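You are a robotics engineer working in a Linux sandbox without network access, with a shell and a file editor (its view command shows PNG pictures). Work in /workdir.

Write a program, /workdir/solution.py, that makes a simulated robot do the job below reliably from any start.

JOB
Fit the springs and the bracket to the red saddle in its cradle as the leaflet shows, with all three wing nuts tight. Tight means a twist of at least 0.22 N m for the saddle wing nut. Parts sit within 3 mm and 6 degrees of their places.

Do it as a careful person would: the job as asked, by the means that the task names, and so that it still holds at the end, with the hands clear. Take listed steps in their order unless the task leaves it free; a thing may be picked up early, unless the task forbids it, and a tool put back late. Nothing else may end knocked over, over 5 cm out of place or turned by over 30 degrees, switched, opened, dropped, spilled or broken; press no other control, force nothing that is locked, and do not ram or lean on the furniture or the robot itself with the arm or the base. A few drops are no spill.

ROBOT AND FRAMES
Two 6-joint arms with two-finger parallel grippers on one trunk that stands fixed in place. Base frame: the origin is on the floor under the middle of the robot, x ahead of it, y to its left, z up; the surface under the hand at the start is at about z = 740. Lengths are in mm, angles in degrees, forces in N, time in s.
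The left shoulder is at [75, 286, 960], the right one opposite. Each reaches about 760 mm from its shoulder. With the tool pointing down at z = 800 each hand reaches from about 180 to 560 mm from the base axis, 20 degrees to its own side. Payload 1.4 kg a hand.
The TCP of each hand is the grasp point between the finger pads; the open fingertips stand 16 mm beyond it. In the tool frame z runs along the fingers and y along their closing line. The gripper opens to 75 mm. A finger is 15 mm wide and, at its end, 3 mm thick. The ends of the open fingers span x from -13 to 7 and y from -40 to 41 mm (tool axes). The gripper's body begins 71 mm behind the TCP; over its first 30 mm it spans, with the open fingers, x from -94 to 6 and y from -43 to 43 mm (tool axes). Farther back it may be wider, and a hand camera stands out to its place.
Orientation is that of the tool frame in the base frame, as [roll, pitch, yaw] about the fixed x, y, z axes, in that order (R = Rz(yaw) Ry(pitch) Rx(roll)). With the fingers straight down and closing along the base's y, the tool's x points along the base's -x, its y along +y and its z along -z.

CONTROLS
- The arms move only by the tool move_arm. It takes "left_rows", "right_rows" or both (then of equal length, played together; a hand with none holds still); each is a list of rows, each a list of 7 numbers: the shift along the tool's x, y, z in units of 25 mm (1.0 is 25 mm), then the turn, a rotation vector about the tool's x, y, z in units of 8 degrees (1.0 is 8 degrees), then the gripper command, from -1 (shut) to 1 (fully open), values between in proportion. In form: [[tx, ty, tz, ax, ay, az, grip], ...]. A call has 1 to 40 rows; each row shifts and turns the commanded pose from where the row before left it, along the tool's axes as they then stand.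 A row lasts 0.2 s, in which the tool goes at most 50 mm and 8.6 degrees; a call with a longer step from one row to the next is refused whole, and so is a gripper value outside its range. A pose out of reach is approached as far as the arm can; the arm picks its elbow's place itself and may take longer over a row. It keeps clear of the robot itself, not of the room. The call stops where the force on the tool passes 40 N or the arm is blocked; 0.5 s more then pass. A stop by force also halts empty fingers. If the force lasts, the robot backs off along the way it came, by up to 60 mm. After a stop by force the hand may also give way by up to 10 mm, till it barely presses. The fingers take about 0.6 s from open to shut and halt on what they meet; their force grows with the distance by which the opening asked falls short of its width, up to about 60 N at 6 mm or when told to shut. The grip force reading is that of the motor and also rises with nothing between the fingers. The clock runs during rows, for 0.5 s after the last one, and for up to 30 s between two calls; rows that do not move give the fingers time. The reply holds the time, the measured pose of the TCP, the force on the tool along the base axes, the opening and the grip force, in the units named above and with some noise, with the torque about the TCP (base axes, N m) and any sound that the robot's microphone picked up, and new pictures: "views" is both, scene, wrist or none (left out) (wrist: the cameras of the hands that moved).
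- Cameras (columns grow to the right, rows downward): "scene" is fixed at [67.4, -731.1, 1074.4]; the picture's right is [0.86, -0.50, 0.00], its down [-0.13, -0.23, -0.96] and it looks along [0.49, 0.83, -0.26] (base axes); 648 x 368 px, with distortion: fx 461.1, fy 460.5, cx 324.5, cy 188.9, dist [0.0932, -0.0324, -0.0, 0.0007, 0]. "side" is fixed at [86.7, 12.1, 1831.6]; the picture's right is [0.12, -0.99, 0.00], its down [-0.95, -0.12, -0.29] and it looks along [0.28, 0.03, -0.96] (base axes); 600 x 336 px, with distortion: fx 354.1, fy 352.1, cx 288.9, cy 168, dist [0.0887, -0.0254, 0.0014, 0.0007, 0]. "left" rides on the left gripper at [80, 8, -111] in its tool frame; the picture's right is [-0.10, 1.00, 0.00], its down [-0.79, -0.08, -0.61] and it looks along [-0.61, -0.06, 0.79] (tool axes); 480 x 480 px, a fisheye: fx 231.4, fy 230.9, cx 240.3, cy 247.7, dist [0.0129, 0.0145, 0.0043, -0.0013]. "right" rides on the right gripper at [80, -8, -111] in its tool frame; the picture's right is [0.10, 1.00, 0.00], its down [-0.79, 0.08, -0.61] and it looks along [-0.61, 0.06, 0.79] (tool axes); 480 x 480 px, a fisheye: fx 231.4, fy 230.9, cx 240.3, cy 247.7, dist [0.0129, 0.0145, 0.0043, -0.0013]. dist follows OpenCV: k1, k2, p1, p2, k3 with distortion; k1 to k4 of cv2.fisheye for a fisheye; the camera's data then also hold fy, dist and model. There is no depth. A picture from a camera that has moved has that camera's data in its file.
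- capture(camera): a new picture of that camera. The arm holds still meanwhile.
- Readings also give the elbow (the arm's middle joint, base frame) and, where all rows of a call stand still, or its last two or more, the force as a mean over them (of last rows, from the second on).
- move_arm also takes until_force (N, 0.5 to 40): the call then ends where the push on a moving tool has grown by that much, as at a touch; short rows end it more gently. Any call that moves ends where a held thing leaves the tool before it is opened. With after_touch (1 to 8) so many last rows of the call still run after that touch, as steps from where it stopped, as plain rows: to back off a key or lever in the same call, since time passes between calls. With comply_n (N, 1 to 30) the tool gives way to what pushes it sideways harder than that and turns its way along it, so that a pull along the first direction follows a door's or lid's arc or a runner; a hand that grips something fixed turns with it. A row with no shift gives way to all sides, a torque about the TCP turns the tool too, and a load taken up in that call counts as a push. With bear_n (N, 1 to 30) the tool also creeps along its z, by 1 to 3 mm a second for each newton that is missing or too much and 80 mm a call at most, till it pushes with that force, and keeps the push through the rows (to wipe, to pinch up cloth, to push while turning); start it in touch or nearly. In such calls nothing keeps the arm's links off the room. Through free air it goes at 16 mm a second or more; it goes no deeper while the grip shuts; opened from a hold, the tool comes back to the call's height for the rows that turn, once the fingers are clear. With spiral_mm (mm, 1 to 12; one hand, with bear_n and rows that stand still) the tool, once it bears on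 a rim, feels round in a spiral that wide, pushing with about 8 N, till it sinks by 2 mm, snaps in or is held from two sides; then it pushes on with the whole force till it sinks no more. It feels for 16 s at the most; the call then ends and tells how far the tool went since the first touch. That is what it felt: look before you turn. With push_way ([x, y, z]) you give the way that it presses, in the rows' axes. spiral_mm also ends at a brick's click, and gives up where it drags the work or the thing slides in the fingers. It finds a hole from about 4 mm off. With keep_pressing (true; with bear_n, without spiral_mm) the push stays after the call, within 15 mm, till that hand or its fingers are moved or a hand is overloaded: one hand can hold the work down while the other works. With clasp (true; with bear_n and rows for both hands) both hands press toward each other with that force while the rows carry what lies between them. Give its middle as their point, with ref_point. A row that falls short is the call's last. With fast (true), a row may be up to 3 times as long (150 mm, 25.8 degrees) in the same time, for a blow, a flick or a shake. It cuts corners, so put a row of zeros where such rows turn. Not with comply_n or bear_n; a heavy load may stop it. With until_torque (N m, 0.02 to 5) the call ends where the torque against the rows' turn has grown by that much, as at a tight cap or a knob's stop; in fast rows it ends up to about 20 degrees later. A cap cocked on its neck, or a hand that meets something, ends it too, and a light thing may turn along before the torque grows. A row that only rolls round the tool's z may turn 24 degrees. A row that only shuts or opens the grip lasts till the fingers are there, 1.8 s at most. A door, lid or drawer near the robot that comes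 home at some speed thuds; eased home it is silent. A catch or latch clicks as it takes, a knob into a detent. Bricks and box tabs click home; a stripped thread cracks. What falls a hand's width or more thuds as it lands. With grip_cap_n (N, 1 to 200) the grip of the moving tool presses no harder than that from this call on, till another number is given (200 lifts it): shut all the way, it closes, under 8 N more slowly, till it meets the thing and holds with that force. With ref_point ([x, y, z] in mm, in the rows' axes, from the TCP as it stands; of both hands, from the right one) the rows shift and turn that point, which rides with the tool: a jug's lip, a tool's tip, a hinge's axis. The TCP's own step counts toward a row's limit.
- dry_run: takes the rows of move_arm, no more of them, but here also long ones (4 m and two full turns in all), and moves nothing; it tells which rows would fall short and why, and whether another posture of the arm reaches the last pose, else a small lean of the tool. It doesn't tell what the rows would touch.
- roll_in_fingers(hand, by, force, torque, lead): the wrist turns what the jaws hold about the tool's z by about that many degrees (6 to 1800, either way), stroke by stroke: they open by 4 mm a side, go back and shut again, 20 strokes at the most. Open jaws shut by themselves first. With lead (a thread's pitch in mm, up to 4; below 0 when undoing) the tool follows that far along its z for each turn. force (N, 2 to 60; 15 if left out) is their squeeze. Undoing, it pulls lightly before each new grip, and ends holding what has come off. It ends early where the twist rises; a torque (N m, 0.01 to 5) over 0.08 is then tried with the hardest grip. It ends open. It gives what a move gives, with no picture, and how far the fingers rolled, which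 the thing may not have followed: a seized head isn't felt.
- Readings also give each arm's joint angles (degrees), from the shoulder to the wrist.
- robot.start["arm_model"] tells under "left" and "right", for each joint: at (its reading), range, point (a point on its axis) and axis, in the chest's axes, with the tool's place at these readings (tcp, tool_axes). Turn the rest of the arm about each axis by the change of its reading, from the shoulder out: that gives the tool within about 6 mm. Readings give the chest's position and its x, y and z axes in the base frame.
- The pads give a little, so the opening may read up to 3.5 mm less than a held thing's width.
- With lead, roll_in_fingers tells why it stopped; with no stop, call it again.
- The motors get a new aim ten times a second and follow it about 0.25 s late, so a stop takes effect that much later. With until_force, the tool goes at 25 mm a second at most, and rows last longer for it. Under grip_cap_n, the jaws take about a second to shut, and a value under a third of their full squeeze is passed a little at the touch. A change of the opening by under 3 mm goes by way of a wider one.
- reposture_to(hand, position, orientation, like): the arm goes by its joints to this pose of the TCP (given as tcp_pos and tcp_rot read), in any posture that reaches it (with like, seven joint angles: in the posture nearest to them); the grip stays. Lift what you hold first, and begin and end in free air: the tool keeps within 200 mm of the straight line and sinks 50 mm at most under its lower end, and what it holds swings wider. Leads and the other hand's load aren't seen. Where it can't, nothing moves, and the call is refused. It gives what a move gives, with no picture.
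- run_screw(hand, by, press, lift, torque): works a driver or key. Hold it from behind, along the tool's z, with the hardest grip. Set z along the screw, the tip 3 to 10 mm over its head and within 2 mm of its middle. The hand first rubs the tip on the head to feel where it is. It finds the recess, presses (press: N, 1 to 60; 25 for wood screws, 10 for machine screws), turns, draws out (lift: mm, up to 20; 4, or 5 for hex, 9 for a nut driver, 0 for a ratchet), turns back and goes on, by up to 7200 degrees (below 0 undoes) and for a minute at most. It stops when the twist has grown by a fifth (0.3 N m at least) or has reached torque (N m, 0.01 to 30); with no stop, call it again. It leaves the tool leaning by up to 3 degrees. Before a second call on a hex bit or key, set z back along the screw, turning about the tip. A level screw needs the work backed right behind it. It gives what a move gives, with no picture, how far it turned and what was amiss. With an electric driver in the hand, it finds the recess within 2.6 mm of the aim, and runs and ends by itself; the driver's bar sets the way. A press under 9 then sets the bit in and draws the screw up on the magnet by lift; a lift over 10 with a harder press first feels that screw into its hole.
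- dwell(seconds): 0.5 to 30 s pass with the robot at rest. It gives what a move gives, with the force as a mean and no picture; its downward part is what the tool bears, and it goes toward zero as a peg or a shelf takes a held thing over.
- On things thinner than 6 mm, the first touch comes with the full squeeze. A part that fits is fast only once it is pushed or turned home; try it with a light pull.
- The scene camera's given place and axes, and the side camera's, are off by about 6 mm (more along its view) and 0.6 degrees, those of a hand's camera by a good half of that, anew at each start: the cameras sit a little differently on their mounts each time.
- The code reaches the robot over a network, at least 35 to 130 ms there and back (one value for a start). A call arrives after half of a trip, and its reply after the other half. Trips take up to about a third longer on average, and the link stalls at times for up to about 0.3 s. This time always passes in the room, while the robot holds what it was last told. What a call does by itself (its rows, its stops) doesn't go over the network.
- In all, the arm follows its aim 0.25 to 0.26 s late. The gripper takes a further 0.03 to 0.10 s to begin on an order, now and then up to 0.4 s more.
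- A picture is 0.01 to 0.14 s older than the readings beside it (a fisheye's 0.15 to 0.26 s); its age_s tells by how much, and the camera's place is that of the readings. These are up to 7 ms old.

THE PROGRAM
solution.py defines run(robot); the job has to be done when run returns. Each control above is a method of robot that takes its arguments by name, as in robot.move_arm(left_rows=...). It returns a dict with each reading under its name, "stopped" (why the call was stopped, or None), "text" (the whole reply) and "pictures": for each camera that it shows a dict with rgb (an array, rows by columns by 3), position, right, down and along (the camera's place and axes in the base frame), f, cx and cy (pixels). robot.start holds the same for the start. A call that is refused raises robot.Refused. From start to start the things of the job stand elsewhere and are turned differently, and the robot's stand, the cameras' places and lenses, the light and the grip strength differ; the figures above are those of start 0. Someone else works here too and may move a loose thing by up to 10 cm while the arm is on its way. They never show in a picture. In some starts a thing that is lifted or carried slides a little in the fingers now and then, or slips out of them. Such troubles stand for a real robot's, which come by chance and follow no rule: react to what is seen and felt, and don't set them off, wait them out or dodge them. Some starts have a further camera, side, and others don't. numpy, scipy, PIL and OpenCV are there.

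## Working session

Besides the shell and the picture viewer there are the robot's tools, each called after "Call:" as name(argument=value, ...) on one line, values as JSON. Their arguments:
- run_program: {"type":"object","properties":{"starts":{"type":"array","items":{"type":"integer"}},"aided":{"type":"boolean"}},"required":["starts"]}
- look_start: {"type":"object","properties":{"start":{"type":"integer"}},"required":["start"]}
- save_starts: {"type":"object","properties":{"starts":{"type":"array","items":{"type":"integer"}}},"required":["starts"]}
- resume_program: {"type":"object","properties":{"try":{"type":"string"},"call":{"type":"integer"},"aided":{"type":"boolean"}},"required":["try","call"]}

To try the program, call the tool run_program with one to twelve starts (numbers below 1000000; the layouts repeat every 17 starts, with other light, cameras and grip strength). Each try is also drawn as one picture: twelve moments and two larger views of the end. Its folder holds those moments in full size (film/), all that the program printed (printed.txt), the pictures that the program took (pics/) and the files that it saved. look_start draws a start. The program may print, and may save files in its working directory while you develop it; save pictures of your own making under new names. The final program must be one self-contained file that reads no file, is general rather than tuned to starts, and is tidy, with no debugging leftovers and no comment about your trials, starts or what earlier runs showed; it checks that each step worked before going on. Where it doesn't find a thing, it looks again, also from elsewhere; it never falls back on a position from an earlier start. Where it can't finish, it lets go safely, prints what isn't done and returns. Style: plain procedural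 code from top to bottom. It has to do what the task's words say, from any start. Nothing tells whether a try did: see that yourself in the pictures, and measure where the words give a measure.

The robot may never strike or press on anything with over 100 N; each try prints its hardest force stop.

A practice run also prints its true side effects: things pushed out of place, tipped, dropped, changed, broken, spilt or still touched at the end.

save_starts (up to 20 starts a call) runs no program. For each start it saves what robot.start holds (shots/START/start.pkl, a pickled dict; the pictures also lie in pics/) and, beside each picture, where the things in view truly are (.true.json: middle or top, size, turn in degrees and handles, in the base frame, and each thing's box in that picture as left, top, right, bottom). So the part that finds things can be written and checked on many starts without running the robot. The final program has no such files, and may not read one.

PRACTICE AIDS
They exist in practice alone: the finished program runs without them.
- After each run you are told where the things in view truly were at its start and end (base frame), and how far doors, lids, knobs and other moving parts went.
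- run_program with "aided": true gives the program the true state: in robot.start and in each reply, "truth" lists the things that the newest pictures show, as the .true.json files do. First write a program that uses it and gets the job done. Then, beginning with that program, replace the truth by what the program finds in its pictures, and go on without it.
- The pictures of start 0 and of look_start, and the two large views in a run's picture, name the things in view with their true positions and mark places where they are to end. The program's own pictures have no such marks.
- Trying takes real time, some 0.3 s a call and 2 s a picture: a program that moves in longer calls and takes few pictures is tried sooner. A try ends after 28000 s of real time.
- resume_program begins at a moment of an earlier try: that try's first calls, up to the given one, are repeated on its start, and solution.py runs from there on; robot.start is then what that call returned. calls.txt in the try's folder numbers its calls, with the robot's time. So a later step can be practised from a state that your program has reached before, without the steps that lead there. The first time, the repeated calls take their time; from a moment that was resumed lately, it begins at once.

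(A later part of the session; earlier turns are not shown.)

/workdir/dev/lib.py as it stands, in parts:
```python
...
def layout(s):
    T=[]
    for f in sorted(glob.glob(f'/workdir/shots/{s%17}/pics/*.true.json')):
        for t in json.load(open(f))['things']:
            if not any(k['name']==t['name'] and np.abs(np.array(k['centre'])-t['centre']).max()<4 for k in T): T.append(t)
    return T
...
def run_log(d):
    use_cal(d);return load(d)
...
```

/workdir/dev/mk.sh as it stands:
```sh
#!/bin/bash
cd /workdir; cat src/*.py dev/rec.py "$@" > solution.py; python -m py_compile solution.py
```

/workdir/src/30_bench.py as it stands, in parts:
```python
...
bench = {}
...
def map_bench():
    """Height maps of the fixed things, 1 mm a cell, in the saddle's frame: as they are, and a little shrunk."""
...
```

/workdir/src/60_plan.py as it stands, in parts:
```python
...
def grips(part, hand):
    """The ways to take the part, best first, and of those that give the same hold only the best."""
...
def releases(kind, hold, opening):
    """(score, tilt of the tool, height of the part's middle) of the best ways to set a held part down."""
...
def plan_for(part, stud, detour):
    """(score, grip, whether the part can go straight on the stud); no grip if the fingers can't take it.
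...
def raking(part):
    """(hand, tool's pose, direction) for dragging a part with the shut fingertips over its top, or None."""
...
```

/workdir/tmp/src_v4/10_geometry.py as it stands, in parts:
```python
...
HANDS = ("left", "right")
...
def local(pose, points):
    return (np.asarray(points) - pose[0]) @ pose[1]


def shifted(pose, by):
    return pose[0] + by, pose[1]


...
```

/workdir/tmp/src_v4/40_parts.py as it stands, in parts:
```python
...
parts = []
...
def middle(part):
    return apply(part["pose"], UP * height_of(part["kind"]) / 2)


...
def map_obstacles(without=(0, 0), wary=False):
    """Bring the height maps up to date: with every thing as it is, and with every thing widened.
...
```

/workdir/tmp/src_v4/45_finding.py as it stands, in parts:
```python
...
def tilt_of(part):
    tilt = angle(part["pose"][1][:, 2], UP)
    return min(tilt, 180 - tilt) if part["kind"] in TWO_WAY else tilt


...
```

```bash
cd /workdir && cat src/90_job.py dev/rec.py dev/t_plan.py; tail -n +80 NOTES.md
```

```text
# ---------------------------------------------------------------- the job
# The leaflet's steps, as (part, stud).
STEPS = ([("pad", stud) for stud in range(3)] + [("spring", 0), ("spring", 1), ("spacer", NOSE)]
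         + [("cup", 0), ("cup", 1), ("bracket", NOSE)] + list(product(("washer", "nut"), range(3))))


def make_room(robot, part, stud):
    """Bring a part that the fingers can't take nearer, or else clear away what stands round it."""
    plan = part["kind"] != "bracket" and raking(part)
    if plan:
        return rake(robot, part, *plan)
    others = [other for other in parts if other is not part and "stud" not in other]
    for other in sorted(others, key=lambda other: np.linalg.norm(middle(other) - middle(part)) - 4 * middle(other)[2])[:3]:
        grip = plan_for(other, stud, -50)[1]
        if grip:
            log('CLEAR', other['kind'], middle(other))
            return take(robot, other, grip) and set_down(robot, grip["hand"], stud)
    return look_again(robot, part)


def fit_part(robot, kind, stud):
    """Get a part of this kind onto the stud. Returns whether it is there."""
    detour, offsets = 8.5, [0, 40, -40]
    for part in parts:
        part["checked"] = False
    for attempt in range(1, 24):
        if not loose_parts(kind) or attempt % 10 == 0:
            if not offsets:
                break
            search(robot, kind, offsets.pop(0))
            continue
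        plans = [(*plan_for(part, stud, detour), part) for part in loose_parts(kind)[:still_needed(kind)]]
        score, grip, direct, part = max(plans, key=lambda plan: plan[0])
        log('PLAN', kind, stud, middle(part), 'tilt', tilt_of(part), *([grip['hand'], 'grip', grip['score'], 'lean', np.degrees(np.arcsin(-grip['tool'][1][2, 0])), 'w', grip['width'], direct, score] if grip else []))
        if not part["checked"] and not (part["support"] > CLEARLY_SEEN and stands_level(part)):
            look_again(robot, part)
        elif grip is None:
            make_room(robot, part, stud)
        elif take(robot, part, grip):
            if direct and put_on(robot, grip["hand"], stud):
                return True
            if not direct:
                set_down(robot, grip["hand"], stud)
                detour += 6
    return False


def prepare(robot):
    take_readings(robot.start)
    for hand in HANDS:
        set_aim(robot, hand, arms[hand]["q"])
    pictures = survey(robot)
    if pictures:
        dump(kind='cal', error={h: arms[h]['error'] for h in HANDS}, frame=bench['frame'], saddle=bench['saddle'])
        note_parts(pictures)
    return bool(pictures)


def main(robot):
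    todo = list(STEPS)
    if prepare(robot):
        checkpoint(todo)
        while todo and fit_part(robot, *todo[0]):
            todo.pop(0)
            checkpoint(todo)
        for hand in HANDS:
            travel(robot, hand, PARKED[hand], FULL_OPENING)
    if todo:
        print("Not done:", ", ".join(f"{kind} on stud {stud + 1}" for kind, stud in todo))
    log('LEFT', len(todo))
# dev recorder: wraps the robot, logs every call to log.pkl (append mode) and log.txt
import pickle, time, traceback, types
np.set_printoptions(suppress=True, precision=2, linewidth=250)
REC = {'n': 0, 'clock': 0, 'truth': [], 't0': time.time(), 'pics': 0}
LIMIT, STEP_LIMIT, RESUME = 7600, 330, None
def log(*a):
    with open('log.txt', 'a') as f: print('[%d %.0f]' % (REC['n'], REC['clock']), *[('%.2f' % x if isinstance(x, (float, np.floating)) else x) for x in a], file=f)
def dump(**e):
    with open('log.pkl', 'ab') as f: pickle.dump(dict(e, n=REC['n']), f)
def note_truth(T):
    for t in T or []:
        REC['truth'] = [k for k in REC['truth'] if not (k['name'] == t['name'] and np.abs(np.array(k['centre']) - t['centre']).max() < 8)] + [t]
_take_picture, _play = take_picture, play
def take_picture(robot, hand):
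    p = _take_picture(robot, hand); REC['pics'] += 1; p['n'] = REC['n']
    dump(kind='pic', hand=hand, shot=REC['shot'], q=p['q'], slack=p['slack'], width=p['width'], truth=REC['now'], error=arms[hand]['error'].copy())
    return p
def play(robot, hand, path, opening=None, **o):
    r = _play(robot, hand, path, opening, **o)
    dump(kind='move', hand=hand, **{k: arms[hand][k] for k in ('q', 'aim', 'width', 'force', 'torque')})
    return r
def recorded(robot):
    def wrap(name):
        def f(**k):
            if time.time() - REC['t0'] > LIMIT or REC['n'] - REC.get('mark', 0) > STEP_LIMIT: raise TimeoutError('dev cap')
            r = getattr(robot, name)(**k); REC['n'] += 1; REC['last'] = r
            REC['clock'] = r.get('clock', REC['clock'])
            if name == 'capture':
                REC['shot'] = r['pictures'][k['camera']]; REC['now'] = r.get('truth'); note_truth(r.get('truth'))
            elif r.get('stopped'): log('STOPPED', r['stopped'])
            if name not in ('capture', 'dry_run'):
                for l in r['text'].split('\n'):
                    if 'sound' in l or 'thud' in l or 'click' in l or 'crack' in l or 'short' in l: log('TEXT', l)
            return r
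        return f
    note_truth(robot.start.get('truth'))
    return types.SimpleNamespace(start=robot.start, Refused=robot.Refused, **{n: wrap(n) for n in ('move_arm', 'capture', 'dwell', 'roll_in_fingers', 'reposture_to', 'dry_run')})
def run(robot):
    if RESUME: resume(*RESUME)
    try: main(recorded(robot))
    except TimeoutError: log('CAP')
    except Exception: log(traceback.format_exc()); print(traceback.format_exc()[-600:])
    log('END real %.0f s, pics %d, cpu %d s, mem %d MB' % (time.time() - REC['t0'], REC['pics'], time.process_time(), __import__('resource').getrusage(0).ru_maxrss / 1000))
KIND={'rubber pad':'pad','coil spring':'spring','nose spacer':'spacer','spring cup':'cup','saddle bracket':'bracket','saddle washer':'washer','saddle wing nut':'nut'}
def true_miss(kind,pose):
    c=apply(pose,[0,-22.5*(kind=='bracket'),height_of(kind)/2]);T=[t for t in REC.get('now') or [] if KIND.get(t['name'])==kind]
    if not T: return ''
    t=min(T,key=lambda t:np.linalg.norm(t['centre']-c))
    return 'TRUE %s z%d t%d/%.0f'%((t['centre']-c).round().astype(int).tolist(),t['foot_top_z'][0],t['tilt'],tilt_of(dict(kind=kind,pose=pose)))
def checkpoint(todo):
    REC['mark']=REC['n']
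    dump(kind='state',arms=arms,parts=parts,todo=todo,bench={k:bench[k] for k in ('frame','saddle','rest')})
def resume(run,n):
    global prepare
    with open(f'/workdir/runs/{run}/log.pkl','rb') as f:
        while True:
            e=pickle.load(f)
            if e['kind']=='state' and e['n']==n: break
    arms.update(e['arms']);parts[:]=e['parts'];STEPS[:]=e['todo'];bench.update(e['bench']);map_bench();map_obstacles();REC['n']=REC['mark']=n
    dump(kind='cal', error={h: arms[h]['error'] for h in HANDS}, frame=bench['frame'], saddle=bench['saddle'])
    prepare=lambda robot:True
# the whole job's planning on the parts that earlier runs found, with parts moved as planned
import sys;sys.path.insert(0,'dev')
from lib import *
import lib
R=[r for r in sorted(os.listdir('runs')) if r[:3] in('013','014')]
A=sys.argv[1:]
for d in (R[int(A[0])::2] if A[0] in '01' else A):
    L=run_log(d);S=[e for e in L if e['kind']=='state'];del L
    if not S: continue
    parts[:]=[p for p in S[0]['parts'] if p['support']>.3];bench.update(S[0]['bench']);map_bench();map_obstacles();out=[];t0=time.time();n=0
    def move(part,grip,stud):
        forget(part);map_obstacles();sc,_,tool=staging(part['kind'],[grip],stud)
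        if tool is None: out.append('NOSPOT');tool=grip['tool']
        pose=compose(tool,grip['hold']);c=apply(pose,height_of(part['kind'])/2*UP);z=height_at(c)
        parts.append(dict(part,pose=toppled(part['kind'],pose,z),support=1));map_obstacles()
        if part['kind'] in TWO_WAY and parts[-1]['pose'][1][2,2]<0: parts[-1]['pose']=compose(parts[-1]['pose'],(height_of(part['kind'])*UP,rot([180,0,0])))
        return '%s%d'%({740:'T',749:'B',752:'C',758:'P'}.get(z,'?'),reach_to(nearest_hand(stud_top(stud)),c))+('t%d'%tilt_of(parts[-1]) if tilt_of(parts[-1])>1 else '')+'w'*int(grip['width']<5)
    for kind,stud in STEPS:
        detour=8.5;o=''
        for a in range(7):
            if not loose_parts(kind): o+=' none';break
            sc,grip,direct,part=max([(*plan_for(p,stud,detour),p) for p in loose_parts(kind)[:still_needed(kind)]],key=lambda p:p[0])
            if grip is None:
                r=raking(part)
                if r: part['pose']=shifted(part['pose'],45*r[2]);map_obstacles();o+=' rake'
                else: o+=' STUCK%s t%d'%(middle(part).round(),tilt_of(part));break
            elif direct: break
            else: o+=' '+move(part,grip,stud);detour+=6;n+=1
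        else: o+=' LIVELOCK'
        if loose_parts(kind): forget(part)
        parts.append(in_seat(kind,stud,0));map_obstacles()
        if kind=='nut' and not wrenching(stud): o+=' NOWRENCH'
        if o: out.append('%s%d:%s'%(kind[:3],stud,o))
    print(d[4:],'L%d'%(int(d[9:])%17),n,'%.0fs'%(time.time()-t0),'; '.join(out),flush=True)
```

```bash
cd /workdir && cat src/30_bench.py src/45_finding.py; cat dev/lib.py
```

```text
# ---------------------------------------------------------------- the saddle and the bench round it
# The saddle's frame lies on the floor under its middle, with the nose toward -y.

TABLE_TOP, BOARD_TOP, CRADLE_TOP, PAN_TOP, RIM_TOP, STUD_TOP = 740.0, 749.0, 752.0, 758.0, 769.0, 822.0
TABLE_FRONT, TABLE_BACK, WALL = -191.0, 318.0, 340.0
SADDLE_CIRCLES = [(60.1, 94.6), (-117.3, 40.1)]
STUDS = np.array([[58.0, 61.5], [-58.0, 61.5], [0.0, -123.5]])
PEGS = [(0, -162)] + [(side * x, y) for x, y in ((45, -130), (103, 59), (43, 152)) for side in (-1, 1)]
# Blocks as (x from, x to, y from, y to, top): the cradle, the parts board and its three ridges.
BLOCKS = [(-111, 111, -178, 178, CRADLE_TOP), (-147, 171, -405, -214, BOARD_TOP)] + [
    (-64, -34, y - 4, y + 4, 757.0) for y in (-373.5, -309.5, -245.5)]
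# Room left to the neighbouring jobs, and the leaflets, which lean back from LEAFLET_FOOT.
NEIGHBOURS = [(-45, 5, -549, -499, 815), (-15, 130, -770, -620, 900), (-80, 100, -900, -790, 800),
              (-152, -38, 438, 750, 805), (0, 170, 458, 545, 950), (-35, 450, 600, 750, 1020)]
LEAFLETS, LEAFLET_FOOT = [(-211, 211), (-900, -481)], 128.0
# The front edge and the top of the plate that the arms stand on, in the robot's frame.
PLINTH_FRONT, PLINTH_TOP = 151.0, 854.0
MAP_LOW, MAP_HIGH = np.array([-480.0, -900.0]), np.array([450.0, 750.0])

bench = {}


def saddle_rim(count=90):
    """Points round the saddle's rim, and their outward directions."""
    (rear, big), (nose, small) = SADDLE_CIRCLES
    lean = np.arcsin((big - small) / (rear - nose))
    back, front = np.linspace(-lean, np.pi + lean, count // 2), np.linspace(np.pi + lean, 2 * np.pi - lean, count // 6)
    share = np.linspace(0, 1, count // 6 + 2)[1:-1]
    turn = np.r_[back, 0 * share + back[-1], front, 0 * share + front[-1]]
    blend = np.r_[0 * back, share, 0 * front + 1, 1 - share]
    outward = np.c_[np.cos(turn), np.sin(turn), 0 * turn]
    centres = np.c_[0 * blend, rear + blend * (nose - rear), 0 * blend + RIM_TOP]
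    return centres + outward * (big + blend * (small - big))[:, None], outward


def saddle_outline(eye):
    points, outward = saddle_rim()
    far = (unit(points - eye) * outward).sum(1) > -0.05
    return [(points[far], np.cross(UP, outward[far]), outward[far], "red")]


def map_bench():
    """Height maps of the fixed things, 1 mm a cell, in the saddle's frame: as they are, and a little shrunk."""
    x, y, heights = np.moveaxis(np.float32(level_grid(MAP_LOW, MAP_HIGH, TABLE_TOP)), 2, 0)
    heights = np.ascontiguousarray(heights)
    heights[(x < TABLE_FRONT) | (x > TABLE_BACK)] = 0
    heights[x > WALL] = 1100
    heights[x + bench["frame"][0][0] < PLINTH_FRONT] = PLINTH_TOP
    for x0, x1, y0, y1, top in BLOCKS + NEIGHBOURS:
        heights[(x >= x0) & (x <= x1) & (y >= y0) & (y <= y1)] = top
    for y0, y1 in LEAFLETS:
        sheet = (x >= LEAFLET_FOOT) & (y >= y0) & (y <= y1)
        heights[sheet] = np.minimum(TABLE_TOP + 4 + 1.72 * (x[sheet] - LEAFLET_FOOT), 1010)
    rim = np.int32(saddle_rim()[0][:, :2] - MAP_LOW + 0.5)[:, ::-1]
    cv2.fillConvexPoly(heights, rim, PAN_TOP)
    cv2.polylines(heights, [rim], True, RIM_TOP, 4)
    for x, y in np.int32(np.array(PEGS) - MAP_LOW):
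        cv2.circle(heights, (y, x), 7, RIM_TOP + 1, -1)
    bench.update(heights=heights, ground=cv2.erode(np.maximum(heights, TABLE_TOP), np.ones((5, 5))))


def height_at(points, heights=None):
    cells = np.clip(local(bench["frame"], points)[..., :2], MAP_LOW, MAP_HIGH - 1) - MAP_LOW + 0.5
    return (bench["heights"] if heights is None else heights)[cells[..., 0].astype(int), cells[..., 1].astype(int)]


def place_shape(polygon, votes, grid, least):
    """The pose on the floor at which the votes are highest within the polygon and lowest round it."""
    step, pose = grid[1, 0, 0] - grid[0, 0, 0], None
    for yaw in range(0, 360, 4):
        shape = np.zeros((81, 81), np.float32)
        cv2.fillPoly(shape, [np.int32((polygon @ rot(yaw * UP)[:2, :2].T)[:, ::-1] / step + 40.5)], 1)
        border = cv2.dilate(shape, np.ones((11, 11))) - shape
        score = cv2.filter2D(np.float32(votes), -1, (shape / shape.sum() - border / border.sum()) / 2)
        if score.max() > least:
            least, pose = score.max(), (grid.reshape(-1, 3)[score.argmax()] * [1, 1, 0], rot(yaw * UP))
    return pose


def find_saddle(pictures):
    """The saddle's rough pose: where its shape best covers the red in the pictures, or None."""
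    grid = level_grid([0, -700], [900, 800], RIM_TOP - 8, 5.0)
    votes, seen = 0.0, 0.2
    for picture in pictures:
        pixels = project(picture, grid)
        red, green, blue = np.moveaxis(colours(picture, pixels) + 0.02, 2, 0)
        weight = sample(picture["open"], pixels, cv2.INTER_NEAREST) * unit(grid - picture["camera"][0])[..., 2] ** 2
        votes = votes + 10 * weight * np.where((red > 1.4 * green) & (red * blue > 1.35 * green ** 2), 1, -1)
        seen = seen + 10 * weight
    return place_shape(saddle_rim()[0][:, :2], votes / seen, grid, 0.4)


# ---------------------------------------------------------------- finding parts in pictures

# Each kind's map of evidence, and how much a wood-like look counts against it: steel mirrors the wood.
LOOKS = {"pad": (0, 0.4), "cup": (1, 0.3), "spring": (3, 0.8), "spacer": (2, 0.15), "washer": (2, 1.0),
         "nut": (2, 0.12), "bracket": (3, 1.0), "any": (3, 1.0)}
LEAST_AREA = {"pad": 150, "cup": 50, "spring": 250, "spacer": 200, "washer": 50, "nut": 40}
PATCH_STEP = 1.5


def evidence(picture):
    """Maps that are positive where the picture shows something black, brass, steel or any of these,
    negative where it shows the wood or the saddle, and zero where the background is unknown."""
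    if "evidence" not in picture:
        size = picture["open"].shape
        pixels = np.stack(np.meshgrid(np.arange(1.5, size[1], 4), np.arange(1.5, size[0], 4)), axis=-1)
        ground = height_at(on_level(picture, pixels, TABLE_TOP + 5))
        tall = cv2.dilate(bench["heights"], np.ones((19, 19)))
        for z in np.arange(TABLE_TOP, picture["camera"][0][2], 25):
            ground[height_at(on_level(picture, pixels, z), tall) > max(z, RIM_TOP + 2)] = 0
        ground = cv2.resize(ground, size[::-1], interpolation=cv2.INTER_NEAREST)
        pan = cv2.resize(np.float32(height_at(on_level(picture, pixels, RIM_TOP)) == PAN_TOP), size[::-1]) > 0.9
        known = cv2.erode(picture["open"] * (ground > 0), np.ones((5, 5))) > 0
        light = cv2.dilate(ground, np.ones((15, 15))) > TABLE_TOP
        shades = np.log(picture["smooth"] / np.float32(255 * 128) + 0.04)
        warmth, green = shades @ np.float32([1, 0, -1]), shades @ np.float32([-0.7, 1, -0.3])
        maps = np.zeros((*size, 4), np.float32)
        for region in (known & light, known & ~light):
            wood = region & (ground < PAN_TOP) & (green > -0.15)
            if wood.sum() > 500:
                greener = green[region] - np.median(green[wood])
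                odd = np.maximum(1 - warmth[region] / np.median(warmth[wood]), 0) / 0.25 + greener / 0.04 - 1.3
                odd = np.where(pan[region], np.maximum(odd, green[region] / 0.1 + 2.7), odd)
                black = (np.median(shades[wood, 1]) - shades[region, 1] - 0.45) / 0.15
                brass = (greener - 0.075) / 0.025
                looks = np.c_[np.maximum(black, -0.3), brass, np.minimum(-brass, np.maximum(-black, 0.4)), odd]
                maps[region] = np.minimum(looks, odd[:, None])
        picture["evidence"] = np.int16(100 * np.clip(maps, -1, 1))
        for stud in range(3):
            explain([picture], {"kind": "stud", "pose": (stud_top(stud), np.eye(3))})
    return picture["evidence"]


def likeness(picture, kind, points):
    value = sample(evidence(picture), project(picture, points))[..., LOOKS[kind][0]] / np.float32(100)
    return np.maximum(value, LOOKS[kind][1] * value)


def silhouette(picture, part):
    mask = np.zeros_like(picture["open"])
    pixels = np.int32(np.clip(project(picture, apply(part["pose"], skin(part["kind"], 0.8))) + 0.5, 0, len(mask) - 1))
    mask[pixels[:, 1], pixels[:, 0]] = 1
    return cv2.morphologyEx(mask, cv2.MORPH_CLOSE, np.ones((3, 3)))


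def explain(pictures, part):
    """Take a known part out of the pictures' evidence."""
    for picture in pictures:
        maps, covered = evidence(picture), cv2.dilate(silhouette(picture, part), np.ones((5, 5))) > 0
        maps[covered & (maps[..., 3] > 0)] = 0


def best_views(pictures, place, count=6):
    """The nearest pictures that show the place, from as many sides as can be."""
    ring = place + 20 * circle(12)
    sights = np.array([place - picture["camera"][0] for picture in pictures])
    shown = np.array([(likeness(picture, "any", ring) != 0).mean() for picture in pictures])
    merit, chosen = (shown > 0.3) * shown / np.linalg.norm(sights, axis=1), []
    while len(chosen) < count and merit.max() > 0:
        chosen.append(merit.argmax())
        merit *= np.minimum(1, 0.6 + angle(sights, sights[chosen[-1]]) / 50)
        merit[chosen[-1]] = 0
    return [pictures[i] for i in chosen]


@cache
def attitudes(kind):
    """The orientations in which a loose part may lie, the upright ones first."""
    found = []
    for tilt in np.arange(0, 91 if kind in TWO_WAY else 181, 22.5):
        for heading in np.linspace(0, 360, int(15.5 * np.sin(np.radians(tilt))) + 1, endpoint=False):
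            found += [rot(heading * UP) @ rot([0, tilt, 0]) @ rot(spin * UP)
                      for spin in range(0, 180, 180 if kind != "nut" else 30 if tilt else 15)]
    return np.array(found)


@cache
def filling(kind):
    """Points all through a part, a little short of its surface."""
    points = np.moveaxis(np.mgrid[-21:21.1:1.2, -21:21.1:1.2, 1:height_of(kind):1.3], 0, 3).reshape(-1, 3)
    return points[solid(kind, points[:, None] + 0.35 * np.vstack([np.eye(3), -np.eye(3)])).all(1)]


def resting_heights(bodies, spots):
    """How high the middle of each body lies when it is lowered onto the bench at each spot."""
    ground = height_at(spots.mean(0) + level_grid([-64, -64], [65, 65], 0), bench["ground"])
    if np.ptp(ground) == 0:
        return np.tile(ground.max() - bodies[..., 2].min(1), (len(spots), 1))
    cells = np.int32(np.round(bodies[..., :2])) @ [129, 1]
    return np.array([(ground.ravel()[cells + start] - bodies[..., 2]).max(1)
                     for start in np.int32(np.round(spots - spots.mean(0))[:, :2] + 64) @ [129, 1]])


def match_shape(kind, place, views, turns, reach):
    """For each spot within reach of the place and each orientation: where the part's middle would
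    rest, and the area of its silhouette that looks like it."""
    centre = UP * height_of(kind) / 2
    flat = level_grid(place[:2] - reach, place[:2] + reach + 1, 0, 2.0).reshape(-1, 3)
    heights = resting_heights((skin(kind, 5) - centre) @ np.swapaxes(turns, 1, 2), flat)
    spots = np.float32(flat[:, None] + (heights[..., None] if reach else place[2]) * UP)
    bodies = np.float32(filling(kind) - centre) @ np.float32(np.swapaxes(turns, 1, 2))
    half, origin = int(np.linalg.norm(bodies[0], axis=1).max() * 1.15 / PATCH_STEP) + 1, spots.mean((0, 1), float)
    gain = 0.0
    for view in views:
        sight = origin - view["camera"][0]
        axes = swing(UP, sight)

        def cells(offsets, limit):
            u, v, depth = np.moveaxis(offsets @ np.float32(axes / [PATCH_STEP, PATCH_STEP, np.linalg.norm(sight)]), 2, 0)
            row, column = (np.int32(np.clip(w / (1 + depth), -limit, limit) + (limit + 0.5)) for w in (u, v))
            return row * (2 * limit + 1) + column

        side = PATCH_STEP * (half + reach)
        patch = likeness(view, kind, origin + level_grid([-side] * 2, [side + 1] * 2, 0, PATCH_STEP) @ axes.T)
        shapes = np.zeros((len(turns), (2 * half + 1) ** 2), np.float32)
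        np.put_along_axis(shapes, cells(bodies, half), 1, axis=1)
        windows = np.lib.stride_tricks.sliding_window_view(patch, (2 * half + 1,) * 2).reshape(-1, shapes.shape[1])
        gain = gain + np.take_along_axis(windows @ shapes.T, cells(spots - np.float32(origin), reach), axis=0)
    return spots, gain * PATCH_STEP ** 2 / len(views)


def tilt_of(part):
    tilt = angle(part["pose"][1][:, 2], UP)
    return min(tilt, 180 - tilt) if part["kind"] in TWO_WAY else tilt


def toppled(kind, pose, floor):
    """The pose in which the part comes to rest on a level floor."""
    if angle(pose[1][:, 2], UP) < 30:
        return np.r_[pose[0][:2], floor], swing(pose[1][:, 2], UP) @ pose[1]
    centre, turn = UP * height_of(kind) / 2, pose[1]
    body = skin(kind, 3) - centre
    for step in np.repeat([4, 2, 1], [12, 3, 3]):
        turn = max([turn] + [rot(step * way) @ turn for way in circle(12)], key=lambda t: (body @ t[2]).min())
    return np.r_[apply(pose, centre)[:2], floor - (body @ turn[2]).min()] - turn @ centre, turn


def refine(kind, pose, views, floor=None):
    """The part fitted to the edges in the pictures: at rest on a level floor, or else leaning on a step."""
    spread = [3, 3, 1.5, 10, 10, 10]
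    if floor:
        pose, spread = toppled(kind, pose, floor), [3, 3, 1e-3, 1e-3, 1e-3, 10]
    pose, support = fit_pose(partial(part_outline, kind), pose, views, spread, [5, 4, 3, 2, 1.5])
    if kind in TWO_WAY and pose[1][2, 2] < 0:
        pose = compose(pose, (height_of(kind) * UP, rot([180, 0, 0])))
    return {"kind": kind, "pose": pose, "support": support, "floor": floor}


def likely_area(part, views):
    return match_shape(part["kind"], middle(part), views, part["pose"][1][None], 0)[1].item()


def prior(part):
    """How likely a part is to lie like this: it has to rest on the bench, and most stand upright."""
    body = apply(part["pose"], skin(part["kind"], 3))
    gaps = body[:, 2] - height_at(body)
    feet = np.float32(body[gaps < 2.5, :2])
    if len(feet) < 3 or cv2.pointPolygonTest(cv2.convexHull(feet), middle(part)[:2], True) < -2:
        return 0.7
    return np.interp(tilt_of(part), [0.1, 1, 125, 150], [1.2, 1, 1, 0.8])


def coiled(tube, views):
    """Whether the brightness swings along the side of a tube: a spring's coils show, the spacer is smooth."""
    swings = []
    for view in views:
        facing = circle(48)[np.argsort(circle(48) @ local(tube["pose"], view["camera"][0]))[-14:]]
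        lines = apply(tube["pose"], 11 * facing[:, None] + np.arange(3, 37)[:, None] * UP)
        shades = np.log(colours(view, project(view, lines))[..., 2] + 0.1).mean(0)
        swings.append(np.median(np.abs(shades[6:] - 2 * shades[3:-3] + shades[:-6])))
    return np.percentile(swings, 70) > 0.033


def identify(place, kinds, pictures):
    """The part, of one of these kinds, that the pictures show near the place, or None."""
    views, guesses, found = best_views(pictures, place), [], []
    for kind in kinds if len(views) > 1 else ():
        turns = attitudes(kind)
        spots, gain = match_shape(kind, place, views, turns, 14)
        stances = np.digitize(angle(turns[:, :, 2], UP), [1, 60, 120, 179])
        for stance in set(stances):
            spot, turn = np.unravel_index((gain * (stances == stance)).argmax(), gain.shape)
            pose = spots[spot, turn] - turns[turn][:, 2] * height_of(kind) / 2, turns[turn]
            guesses.append((gain[spot, turn] * (1 + 0.2 * (stance == 0)), kind, pose))
    guesses.sort(key=lambda guess: -guess[0])
    for gain, kind, pose in guesses[:7]:
        if gain > max(50, 0.7 * guesses[0][0]):
            body = apply(pose, skin(kind, 3))
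            ground = height_at(body, bench["ground"])
            gaps = body[:, 2] - ground
            floors = [ground[gaps.argmin()]]
            if np.ptp(height_at(body[gaps < gaps.min() + 12, None] + 2 * circle(4))) > 1:
                floors.append(None)
            found += [refine(kind, pose, views, floor) for floor in floors]
    for part in found:
        if part["kind"] in ("spring", "spacer"):
            kind = "spring" if coiled(part, views) else "spacer"
            part.update(refine(kind, part["pose"], views, part["floor"]))
        part["area"] = likely_area(part, views)
        part["merit"] = part["area"] * (0.3 + part["support"]) * prior(part)
    best = max(found, key=lambda part: part["merit"], default=None)
    return best if best and best["support"] > 0.17 and best["area"] > LEAST_AREA[best["kind"]] else None


def find_bracket(pictures):
    """A list with the bracket, empty if the pictures don't show it."""
    grid = level_grid(bench["frame"][0][:2] - 280, bench["frame"][0][:2] + [300, 600], TABLE_TOP + PLATE_THICKNESS, 4.0)
    votes, seen = np.zeros(grid.shape[:2]), 0.05
    for picture in pictures:
        odd = likeness(picture, "bracket", grid)
        weight = (200 / np.linalg.norm(grid - picture["camera"][0], axis=2)) ** 4
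        votes, seen = votes + weight * odd, seen + weight * (odd != 0)
    pose = place_shape(PLATE, votes / seen, grid, 0.55)
    if pose is None:
        return []
    part = refine("bracket", pose, best_views(pictures, pose[0] + TABLE_TOP * UP, 3), TABLE_TOP)
    return [dict(part, checked=False)] if part["support"] > 0.25 else []


def find_parts(pictures, kinds, near=None):
    """All the parts of these kinds that the pictures show, anywhere or near a place."""
    flat = apply(bench["frame"], level_grid([TABLE_FRONT, -620], [TABLE_BACK, 440], 0, 3.0))
    flat[..., 2] = height_at(flat)
    layers = np.array([flat + z * UP for z in (3, 12, 38)])
    untried, found = np.tile((flat[..., 2] > 0) & (flat[..., 2] <= PAN_TOP), (3, 1, 1)), []
    if near is not None:
        untried &= np.linalg.norm((flat - near)[..., :2], axis=2) < 130
    while untried.any():
        places, votes, seen = layers[untried], 0.0, 0.3
        for picture in pictures:
            odd = likeness(picture, "any", places)
            weight = 200 / np.linalg.norm(places - picture["camera"][0], axis=1)
            votes, seen = votes + weight ** 2 * odd, seen + weight ** 2 * (odd != 0)
        filled = np.zeros(untried.shape, np.float32)
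        filled[untried] = np.maximum(votes / seen, 0) * (seen > 1)
        untried &= filled > 0
        mass = cv2.GaussianBlur(np.moveaxis(filled, 0, 2), (0, 0), 2.5)
        if mass.max() < 0.12:
            break
        row, column, layer = np.unravel_index(mass.argmax(), mass.shape)
        place = layers[layer, row, column]
        part = identify(place, kinds, pictures)
        untried &= np.linalg.norm(layers - place, axis=3) > 12
        if part:
            found.append(part)
            explain(pictures, part)
    return found


import pickle,glob,time,sys,json,os
for _f in sorted(glob.glob('/workdir/src/*.py')): exec(compile(open(_f).read(),_f,'exec'))
np.set_printoptions(suppress=True, precision=2, linewidth=200)
def rd(r,h): return np.array(r[h+'_tcp_pos'],float),Rotation.from_euler('xyz',r[h+'_tcp_rot'],degrees=True).as_matrix()
def old_pics(s,cal=True,run='004'):
    L=pickle.load(open(f'/workdir/runs/{run}_start{s}/log.pkl','rb'));P=[];T={}
    for h in HANDS: arms[h]['error']=pickle.load(open(f'/workdir/tmp/cal{s}.pkl','rb'))[h] if cal else USUAL_ERROR.copy()
    for e in L:
        h=e['hand'];q=inverse(h,rd(e['read'],h));P.append(make_picture(h,e['pic'],q,np.tanh((inverse(h,e['cmd'])-q)/.1),e['read'][h+'_gripper_width']))
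        for t in e['truth']:
            if not any(k[0]==t['name'] and np.abs(np.array(k[1])-t['centre']).max()<4 for k in T): T[(t['name'],tuple(t['centre']))]=t
    return P,list(T.values())
def grid_img(ims,cols):
    ims=list(ims)
    while len(ims)%cols: ims.append(ims[0]*0)
    return np.vstack([np.hstack(ims[i:i+cols]) for i in range(0,len(ims),cols)])
def zoom(p,X,size,n=600):
    e=p['camera'][0];d=unit(np.array(X,float)-e);r=unit(np.cross(d,UP));dn=np.cross(d,r)
    u=np.linspace(-size/2,size/2,n);g=X+u[None,:,None]*r+u[:,None,None]*dn
    return np.ascontiguousarray(sample(p['rgb'],project(p,g),cv2.INTER_LANCZOS4)[...,::-1])
def ortho(P,low,high,z,step=1.0,power=4):
    g=level_grid(low,high,z,step);acc=0;ws=1e-30
    for p in P:
        px=project(p,g);d=g-p['camera'][0];r=np.linalg.norm(d,axis=-1)
        w=sample(cv2.erode(p['open'],np.ones((9,9))),px,cv2.INTER_NEAREST)*((-d[...,2]/r)/(r/200))**power
        acc=acc+sample(p['rgb'],px,cv2.INTER_CUBIC)*w[...,None];ws=ws+w
    return np.ascontiguousarray(np.uint8(acc/ws[...,None])[...,::-1])
def layout(s):
    T=[]
    for f in sorted(glob.glob(f'/workdir/shots/{s%17}/pics/*.true.json')):
        for t in json.load(open(f))['things']:
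            if not any(k['name']==t['name'] and np.abs(np.array(k['centre'])-t['centre']).max()<4 for k in T): T.append(t)
    return T
def load(d):
    L=[]
    with open(f'/workdir/runs/{d}/log.pkl','rb') as f:
        while True:
            try: L.append(pickle.load(f))
            except Exception: return L
def pics_of(L,lo=0,hi=10**9):
    P=[]
    for e in L:
        if e['kind']=='pic' and lo<=e['n']<=hi:
            p=make_picture(e['hand'],e['shot'],e['q'],e['slack'] if 'slack' in e else np.tanh(e['lag']/.1),e['width']);p['truth']=e['truth'];p['n']=e['n'];P.append(p)
    return P
def use_cal(d):
    f=f'/workdir/tmp/good_{d}.pkl'
    if d[:3]>'013': c=[e for e in load(d) if e['kind']=='cal'][0]
    else:
        if not os.path.exists(f): good_pics(d)
        c=pickle.load(open(f,'rb'))
    bench.update(frame=c['frame'],saddle=c['saddle'],rest=c['saddle']);map_bench()
    for h in HANDS: arms[h]['error']=c['error'][h]
    return c
def run_log(d):
    use_cal(d);return load(d)
def good_pics(d):
    f=f'/workdir/tmp/good_{d}.pkl'
    if d[:3]=='004': P=old_pics(int(d[9:]),False)[0][::1]
    else:
        L=load(d);c=[e for e in L if e['kind']=='cal'];P=pics_of(L,0,c[0]['n'] if c else 59)
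    if not os.path.exists(f) and d[:3]<='013':
        if d[:3]=='004': keep=set(np.random.default_rng(0).permutation(len(P))[:32]);Q=[p for i,p in enumerate(P) if i in keep]
        else: Q=P
        for h in HANDS: arms[h]['error']=USUAL_ERROR.copy()
        for p in Q: locate_picture(p)
        calibrate(Q,match_features(Q),(10,5,2,1));m=match_features(Q);place_bench(calibrate(Q,m,(5,2,1)));G=calibrate(Q,m,(3,1.5,.7,.4,.4),height_at);place_bench(G)
        near=[p for p in G if np.linalg.norm(p["camera"][0]-bench["frame"][0]-STUD_TOP*UP)<330]
        bench["saddle"],_=fit_pose(studs_outline,bench["saddle"],near,[3,3,1e-3,1e-3,1e-3,1],[4,3,2,1.5])
        pickle.dump(dict(good=[i for i,p in enumerate(P) if any(p is g for g in G)],error={h:arms[h]['error'] for h in HANDS},frame=bench['frame'],saddle=bench['saddle']),open(f,'wb'))
    c=use_cal(d);P=[P[i] for i in c.get('good',range(len(P)))]
    for p in P: locate_picture(p)
    return P
R13=[r for r in sorted(os.listdir('/workdir/runs')) if r[:3]=='013']
R12=[r for r in sorted(os.listdir('/workdir/runs')) if r[:3]=='012']
ALL=['006_start17','006_start18','006_start24','006_start27','004_start22','004_start29']+[f'007_start{s}' for s in (35,36,37,38,40,42,43,45,47,48,49,50)]
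def log(*a): pass
def scatter(sets,xl,yl,n=300,title=''):
    im=np.full((n,n,3),255,np.uint8);px=lambda x,y:(int((x-xl[0])/(xl[1]-xl[0])*n),int(n-(y-yl[0])/(yl[1]-yl[0])*n))
    st=lambda l:min((1e-1,.2,.5,1,2,5,10,20,50,100),key=lambda s:abs((l[1]-l[0])/s-6))
    for g in np.arange(np.ceil(xl[0]/st(xl))*st(xl),xl[1],st(xl)): cv2.line(im,px(g,yl[0]),px(g,yl[1]),(210,)*3);cv2.putText(im,'%g'%round(g,2),(px(g,0)[0],n-2),0,.3,(0,0,0))
    for g in np.arange(np.ceil(yl[0]/st(yl))*st(yl),yl[1],st(yl)): cv2.line(im,px(xl[0],g),px(xl[1],g),(210,)*3);cv2.putText(im,'%g'%round(g,2),(0,px(0,g)[1]),0,.3,(0,0,0))
    for i,(x,y) in enumerate(sets):
        for a,b in zip(x,y): cv2.circle(im,px(np.clip(a,*xl),np.clip(b,*yl)),1,[(255,0,0),(0,150,0),(0,0,255),(200,0,200),(0,160,200),(0,0,0)][i%6],-1)
    cv2.putText(im,title,(30,12),0,.45,(0,0,0));im[0]=im[:,0]=0
    return im
DBG=[]
_refine,_identify=refine,identify
def refine(*a):
    r=_refine(*a);DBG.append((DBG_PLACE[0],r));return r
DBG_PLACE=[None]
def identify(place,*a):
    DBG_PLACE[0]=place;return _identify(place,*a)
def zoomed(p,X,size,n,marks,text=''):
    im=zoom(p,X,size,n);e=p['camera'][0];d=unit(X-e);r=unit(np.cross(d,UP));dn=np.cross(d,r)
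    for (out,pose),col in zip(marks,[(0,255,0),(255,255,0),(255,0,255)]):
        for pts,*_ in out(local(pose,e)):
            w=apply(pose,pts)-e;w=w/(w@d)[:,None]*np.linalg.norm(X-e)
            for u in np.c_[w@r,w@dn]/size*(n-1)+n/2: cv2.circle(im,tuple(np.int32(u)),1,col,-1)
    cv2.putText(im,text,(2,12),0,.45,(255,255,0));return im
def smooth(p): p['smooth']=cv2.GaussianBlur(np.uint16(p["rgb"])*128,(0,0),.6);return p
np.set_printoptions(legacy='1.25')
```

```bash
cd /workdir && export OMP_NUM_THREADS=1 OPENBLAS_NUM_THREADS=1 && dev/mk.sh && cat > tmp/x.py <<'E'
import sys;sys.path.insert(0,'dev')
from lib import *
L=run_log('015_start241');S=[e for e in L if e['kind']=='state'];del L
for p in S[0]['parts']: print(p['kind'],middle(p),round(p['support'],2),round(tilt_of(p)))
print(layout(3))
E
python tmp/x.py | cut -c1-1500
```

```text
bracket [501.41 534.31 777.  ] 0.79 0
pad [443.87  -5.43 746.5 ] 0.52 0
pad [ 487.12 -103.05  755.5 ] 0.72 0
spring [ 288.94 -240.87  751.87] 0.43 88
spacer [ 413.66 -261.97  761.5 ] 0.59 0
cup [686.94 -59.15 745.  ] 0.7 0
spring [ 572.51 -211.22  769.  ] 0.49 0
pad [ 646.36 -145.08  752.61] 0.61 30
cup [ 501.58 -290.45  745.  ] 0.57 0
nut [379.48   0.98 747.59] 0.59 87
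washer [ 427.75 -169.92  752.47] 0.73 21
washer [353.03 -76.37 750.  ] 0.53 0
nut [ 327.13 -132.88  760.5 ] 0.54 0
nut [ 555.53 -101.11  760.5 ] 0.66 0
washer [426.31 -60.25 754.91] 0.62 47
[{'name': 'rubber pad', 'centre': [442.0, -5.0, 746.0], 'size': [32.0, 32.0, 13.0], 'yaw': -18.0, 'tilt': 0, 'foot_top_z': [740.0, 753.0], 'box': [190, 240, 208, 256]}, {'name': 'saddle washer', 'centre': [425.0, -60.0, 756.0], 'size': [22.0, 22.0, 2.0], 'yaw': -119.0, 'tilt': 41, 'foot_top_z': [746.0, 767.0]}, {'name': 'rubber pad', 'centre': [486.0, -103.0, 755.0], 'size': [32.0, 32.0, 13.0], 'yaw': 134.0, 'tilt': 0, 'foot_top_z': [749.0, 762.0]}, {'name': 'saddle washer', 'centre': [351.0, -77.0, 750.0], 'size': [22.0, 22.0, 2.0], 'yaw': -78.0, 'tilt': 0, 'foot_top_z': [749.0, 751.0], 'box': [143, 207, 156, 218]}, {'name': 'rubber pad', 'centre': [645.0, -144.0, 753.0], 'size': [32.0, 32.0, 13.0], 'yaw': -70.0, 'tilt': 32, 'foot_top_z': [737.0, 770.0]}, {'name': 'saddle washer', 'centre': [427.0, -169.0, 754.0], 'size': [22.0, 22.0, 2.0], 'yaw': -104.0, 'tilt': 24, 'foot_top_z': [748.0, 760.0], 'box': [112, 248, 123, 257]}, {'name': 'coil spring', 'centre': [572.0, -210.0, 769.0], 'size': [28.0, 28.0, 40.0], 'yaw': 46.0, 'tilt': 0, 'foot_top_z': [749.0, 789.0]}, {'name': 'spring cup', 'centre': [501.0, -290.0, 745.0], 'size': [31.0, 31.0, 10.0], 'yaw': 69.0, 'tilt': 0, 'foot_top_z': [740.0, 750.0], 'box': [83, 273, 96, 284]}, {'name': 'coil spring', 'centre': [288.0, -241.0, 754.0], 'size': [28.0, 28.0, 40.0], 'yaw': 134.0, 'tilt': 90, 'foot_top_z': [736.0, 771.0], 'box': [49, 181, 74, 209]}, {'name': 'spring cup', 'centre': [687.0, -57.0, 745.0], 'size': [31.0, 31.0, 10.0
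```

```bash
cd /workdir && export OMP_NUM_THREADS=1 OPENBLAS_NUM_THREADS=1 && ls runs | awk -F_start '$2%17==3' && cat > tmp/x.py <<'E'
import sys;sys.path.insert(0,'dev')
from lib import *
L=run_log('015_start241');S=[e for e in L if e['kind']=='state'];del L
parts[:]=[p for p in S[0]['parts'] if p['kind']=='nut'][:1];bench.update(S[0]['bench']);map_bench();map_obstacles()
print([t for t in layout(3) if 'nut' in t['name']])
part=parts[0]
for a in range(4):
    print(middle(part),local(bench['frame'],middle(part)),part['pose'][1])
    map_obstacles(part['pose'][0])
    W=sorted((g for h in HANDS for g in grips(part,h)),key=lambda g:-g['score'])
    print(len(W),[(g['hand'],round(g['score'],1),g['width']) for g in W[:8]])
    print([releases('nut',g['hold'],g['opening']) for g in W[:8]])
    sc,grip,direct=plan_for(part,2,8.5);print(sc,direct)
    if grip: break
    r=raking(part);print(r[0],r[2]);part['pose']=shifted(part['pose'],45*r[2]);map_obstacles()
E
python tmp/x.py | cut -c1-1500
```

```text
004_start20
007_start37
012_start105
014_start224
015_start241
016_start241
[{'name': 'saddle wing nut', 'centre': [554.0, -100.0, 760.0], 'size': [41.0, 17.0, 23.0], 'yaw': -146.0, 'tilt': 0, 'foot_top_z': [749.0, 772.0]}, {'name': 'saddle wing nut', 'centre': [325.0, -133.0, 760.0], 'size': [41.0, 17.0, 23.0], 'yaw': -28.0, 'tilt': 0, 'foot_top_z': [749.0, 772.0], 'box': [109, 195, 122, 220]}, {'name': 'saddle wing nut', 'centre': [378.0, 1.0, 749.0], 'size': [41.0, 17.0, 23.0], 'yaw': 8.0, 'tilt': 85, 'foot_top_z': [733.0, 765.0], 'box': [188, 208, 205, 233]}]
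[379.48   0.98 747.59] [ -88.22 -189.34  747.59] [[-0.91 -0.4  -0.12]
 [-0.09 -0.09  0.99]
 [-0.41  0.91  0.04]]
0 []
[]
-inf False
left [-0.73  0.68  0.  ]
[346.63  31.73 747.59] [-121.08 -158.59  747.59] [[-0.91 -0.4  -0.12]
 [-0.09 -0.09  0.99]
 [-0.41  0.91  0.04]]
0 []
[]
-inf False
left [-0.29  0.96  0.  ]
[333.55  74.79 747.59] [-134.15 -115.53  747.59] [[-0.91 -0.4  -0.12]
 [-0.09 -0.09  0.99]
 [-0.41  0.91  0.04]]
0 []
[]
-inf False
left [-0.18  0.98  0.  ]
[325.32 119.03 747.59] [-142.38  -71.29  747.59] [[-0.91 -0.4  -0.12]
 [-0.09 -0.09  0.99]
 [-0.41  0.91  0.04]]
0 []
[]
-inf False
left [-0.1  1.   0. ]
```

```bash
cd /workdir && for r in 012_start105 014_start224 016_start241; do echo $r; grep -E "PLAN nut|LEFT|CAP" runs/$r/log.txt | cut -c1-200 | tail -12; done; cat dev/e7.py | head -40
```

```text
012_start105
[568 1268] LEFT 11
014_start224
[300 860] PLAN nut [373.25  -0.14 751.5 ] r 433.64 tilt 0.00 left grip 9.76 lean 5.00 w 3.80 -9.64
[313 914] PLAN nut [ 325.53 -132.87  760.5 ] r 313.75 tilt 0.00 right grip 11.13 lean 5.00 w 3.80 -9.95
[349 1025] PLAN nut [378.67 -45.21 760.5 ] r 408.01 tilt 0.00 left grip 9.37 lean 5.00 w 41.00 -10.03
[377 1096] PLAN nut [ 554.85 -101.03  760.5 ] r 533.35 tilt 0.00 right grip 10.00 lean 35.00 w 3.80 -11.26
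[403 1171] PLAN nut [377.01   0.31 753.23] r 436.25 tilt 44.87 left grip 5.63 lean 5.00 w 3.80 -14.93
[428 1242] PLAN nut 0 [462.61 418.76 751.5 ] tilt 0.00 left grip 11.00 lean 10.00 w 17.00 True 16.07
016_start241
[995 9] CAP
LIMIT, STEP_LIMIT = 260, 10**6
def main(robot):
    take_readings(robot.start);rng=np.random.default_rng()
    for hand in HANDS: set_aim(robot,hand,arms[hand]['q'])
    hand=HANDS[int(rng.integers(2))];other=HANDS[hand=='left'];S=np.array([0.,25,100,50,0,0])
    play(robot,other,paced(other,[arms[other]['aim'],PARKED[other]]));play(robot,hand,paced(hand,[arms[hand]['aim'],S]));set_aim(robot,hand,S)
    while True:
        p=np.array([rng.uniform(150,280),BASE[hand][1]+rng.uniform(-260,260)*rng.uniform(.4,1),750+250*rng.uniform()**1.5])
        ax=rot(np.r_[rng.normal(size=2)*25,0])@pointing(rng.uniform(-150,150),0)
        q=inverse(hand,(p,ax))
        if not np.minimum(q-JOINT_LOW,JOINT_HIGH-q).min()>1: continue
        Q=[S+(q-S)*t for t in np.r_[.1,.2,.3,.4,np.linspace(.5,1,36)]];pose=forward(hand,S);rows=[]
        for g in Q:
            f=forward(hand,g);rows.append([float(v) for v in (*local(pose,f[0])/25,*rotvec(pose[1].T@f[1])/8,1)]);pose=f
        try: r=robot.dry_run(**{hand+'_rows':rows})
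        except robot.Refused as e: log('refused',e);continue
        dump(kind='dry',hand=hand,Q=np.array(Q),text=r['text'])
```

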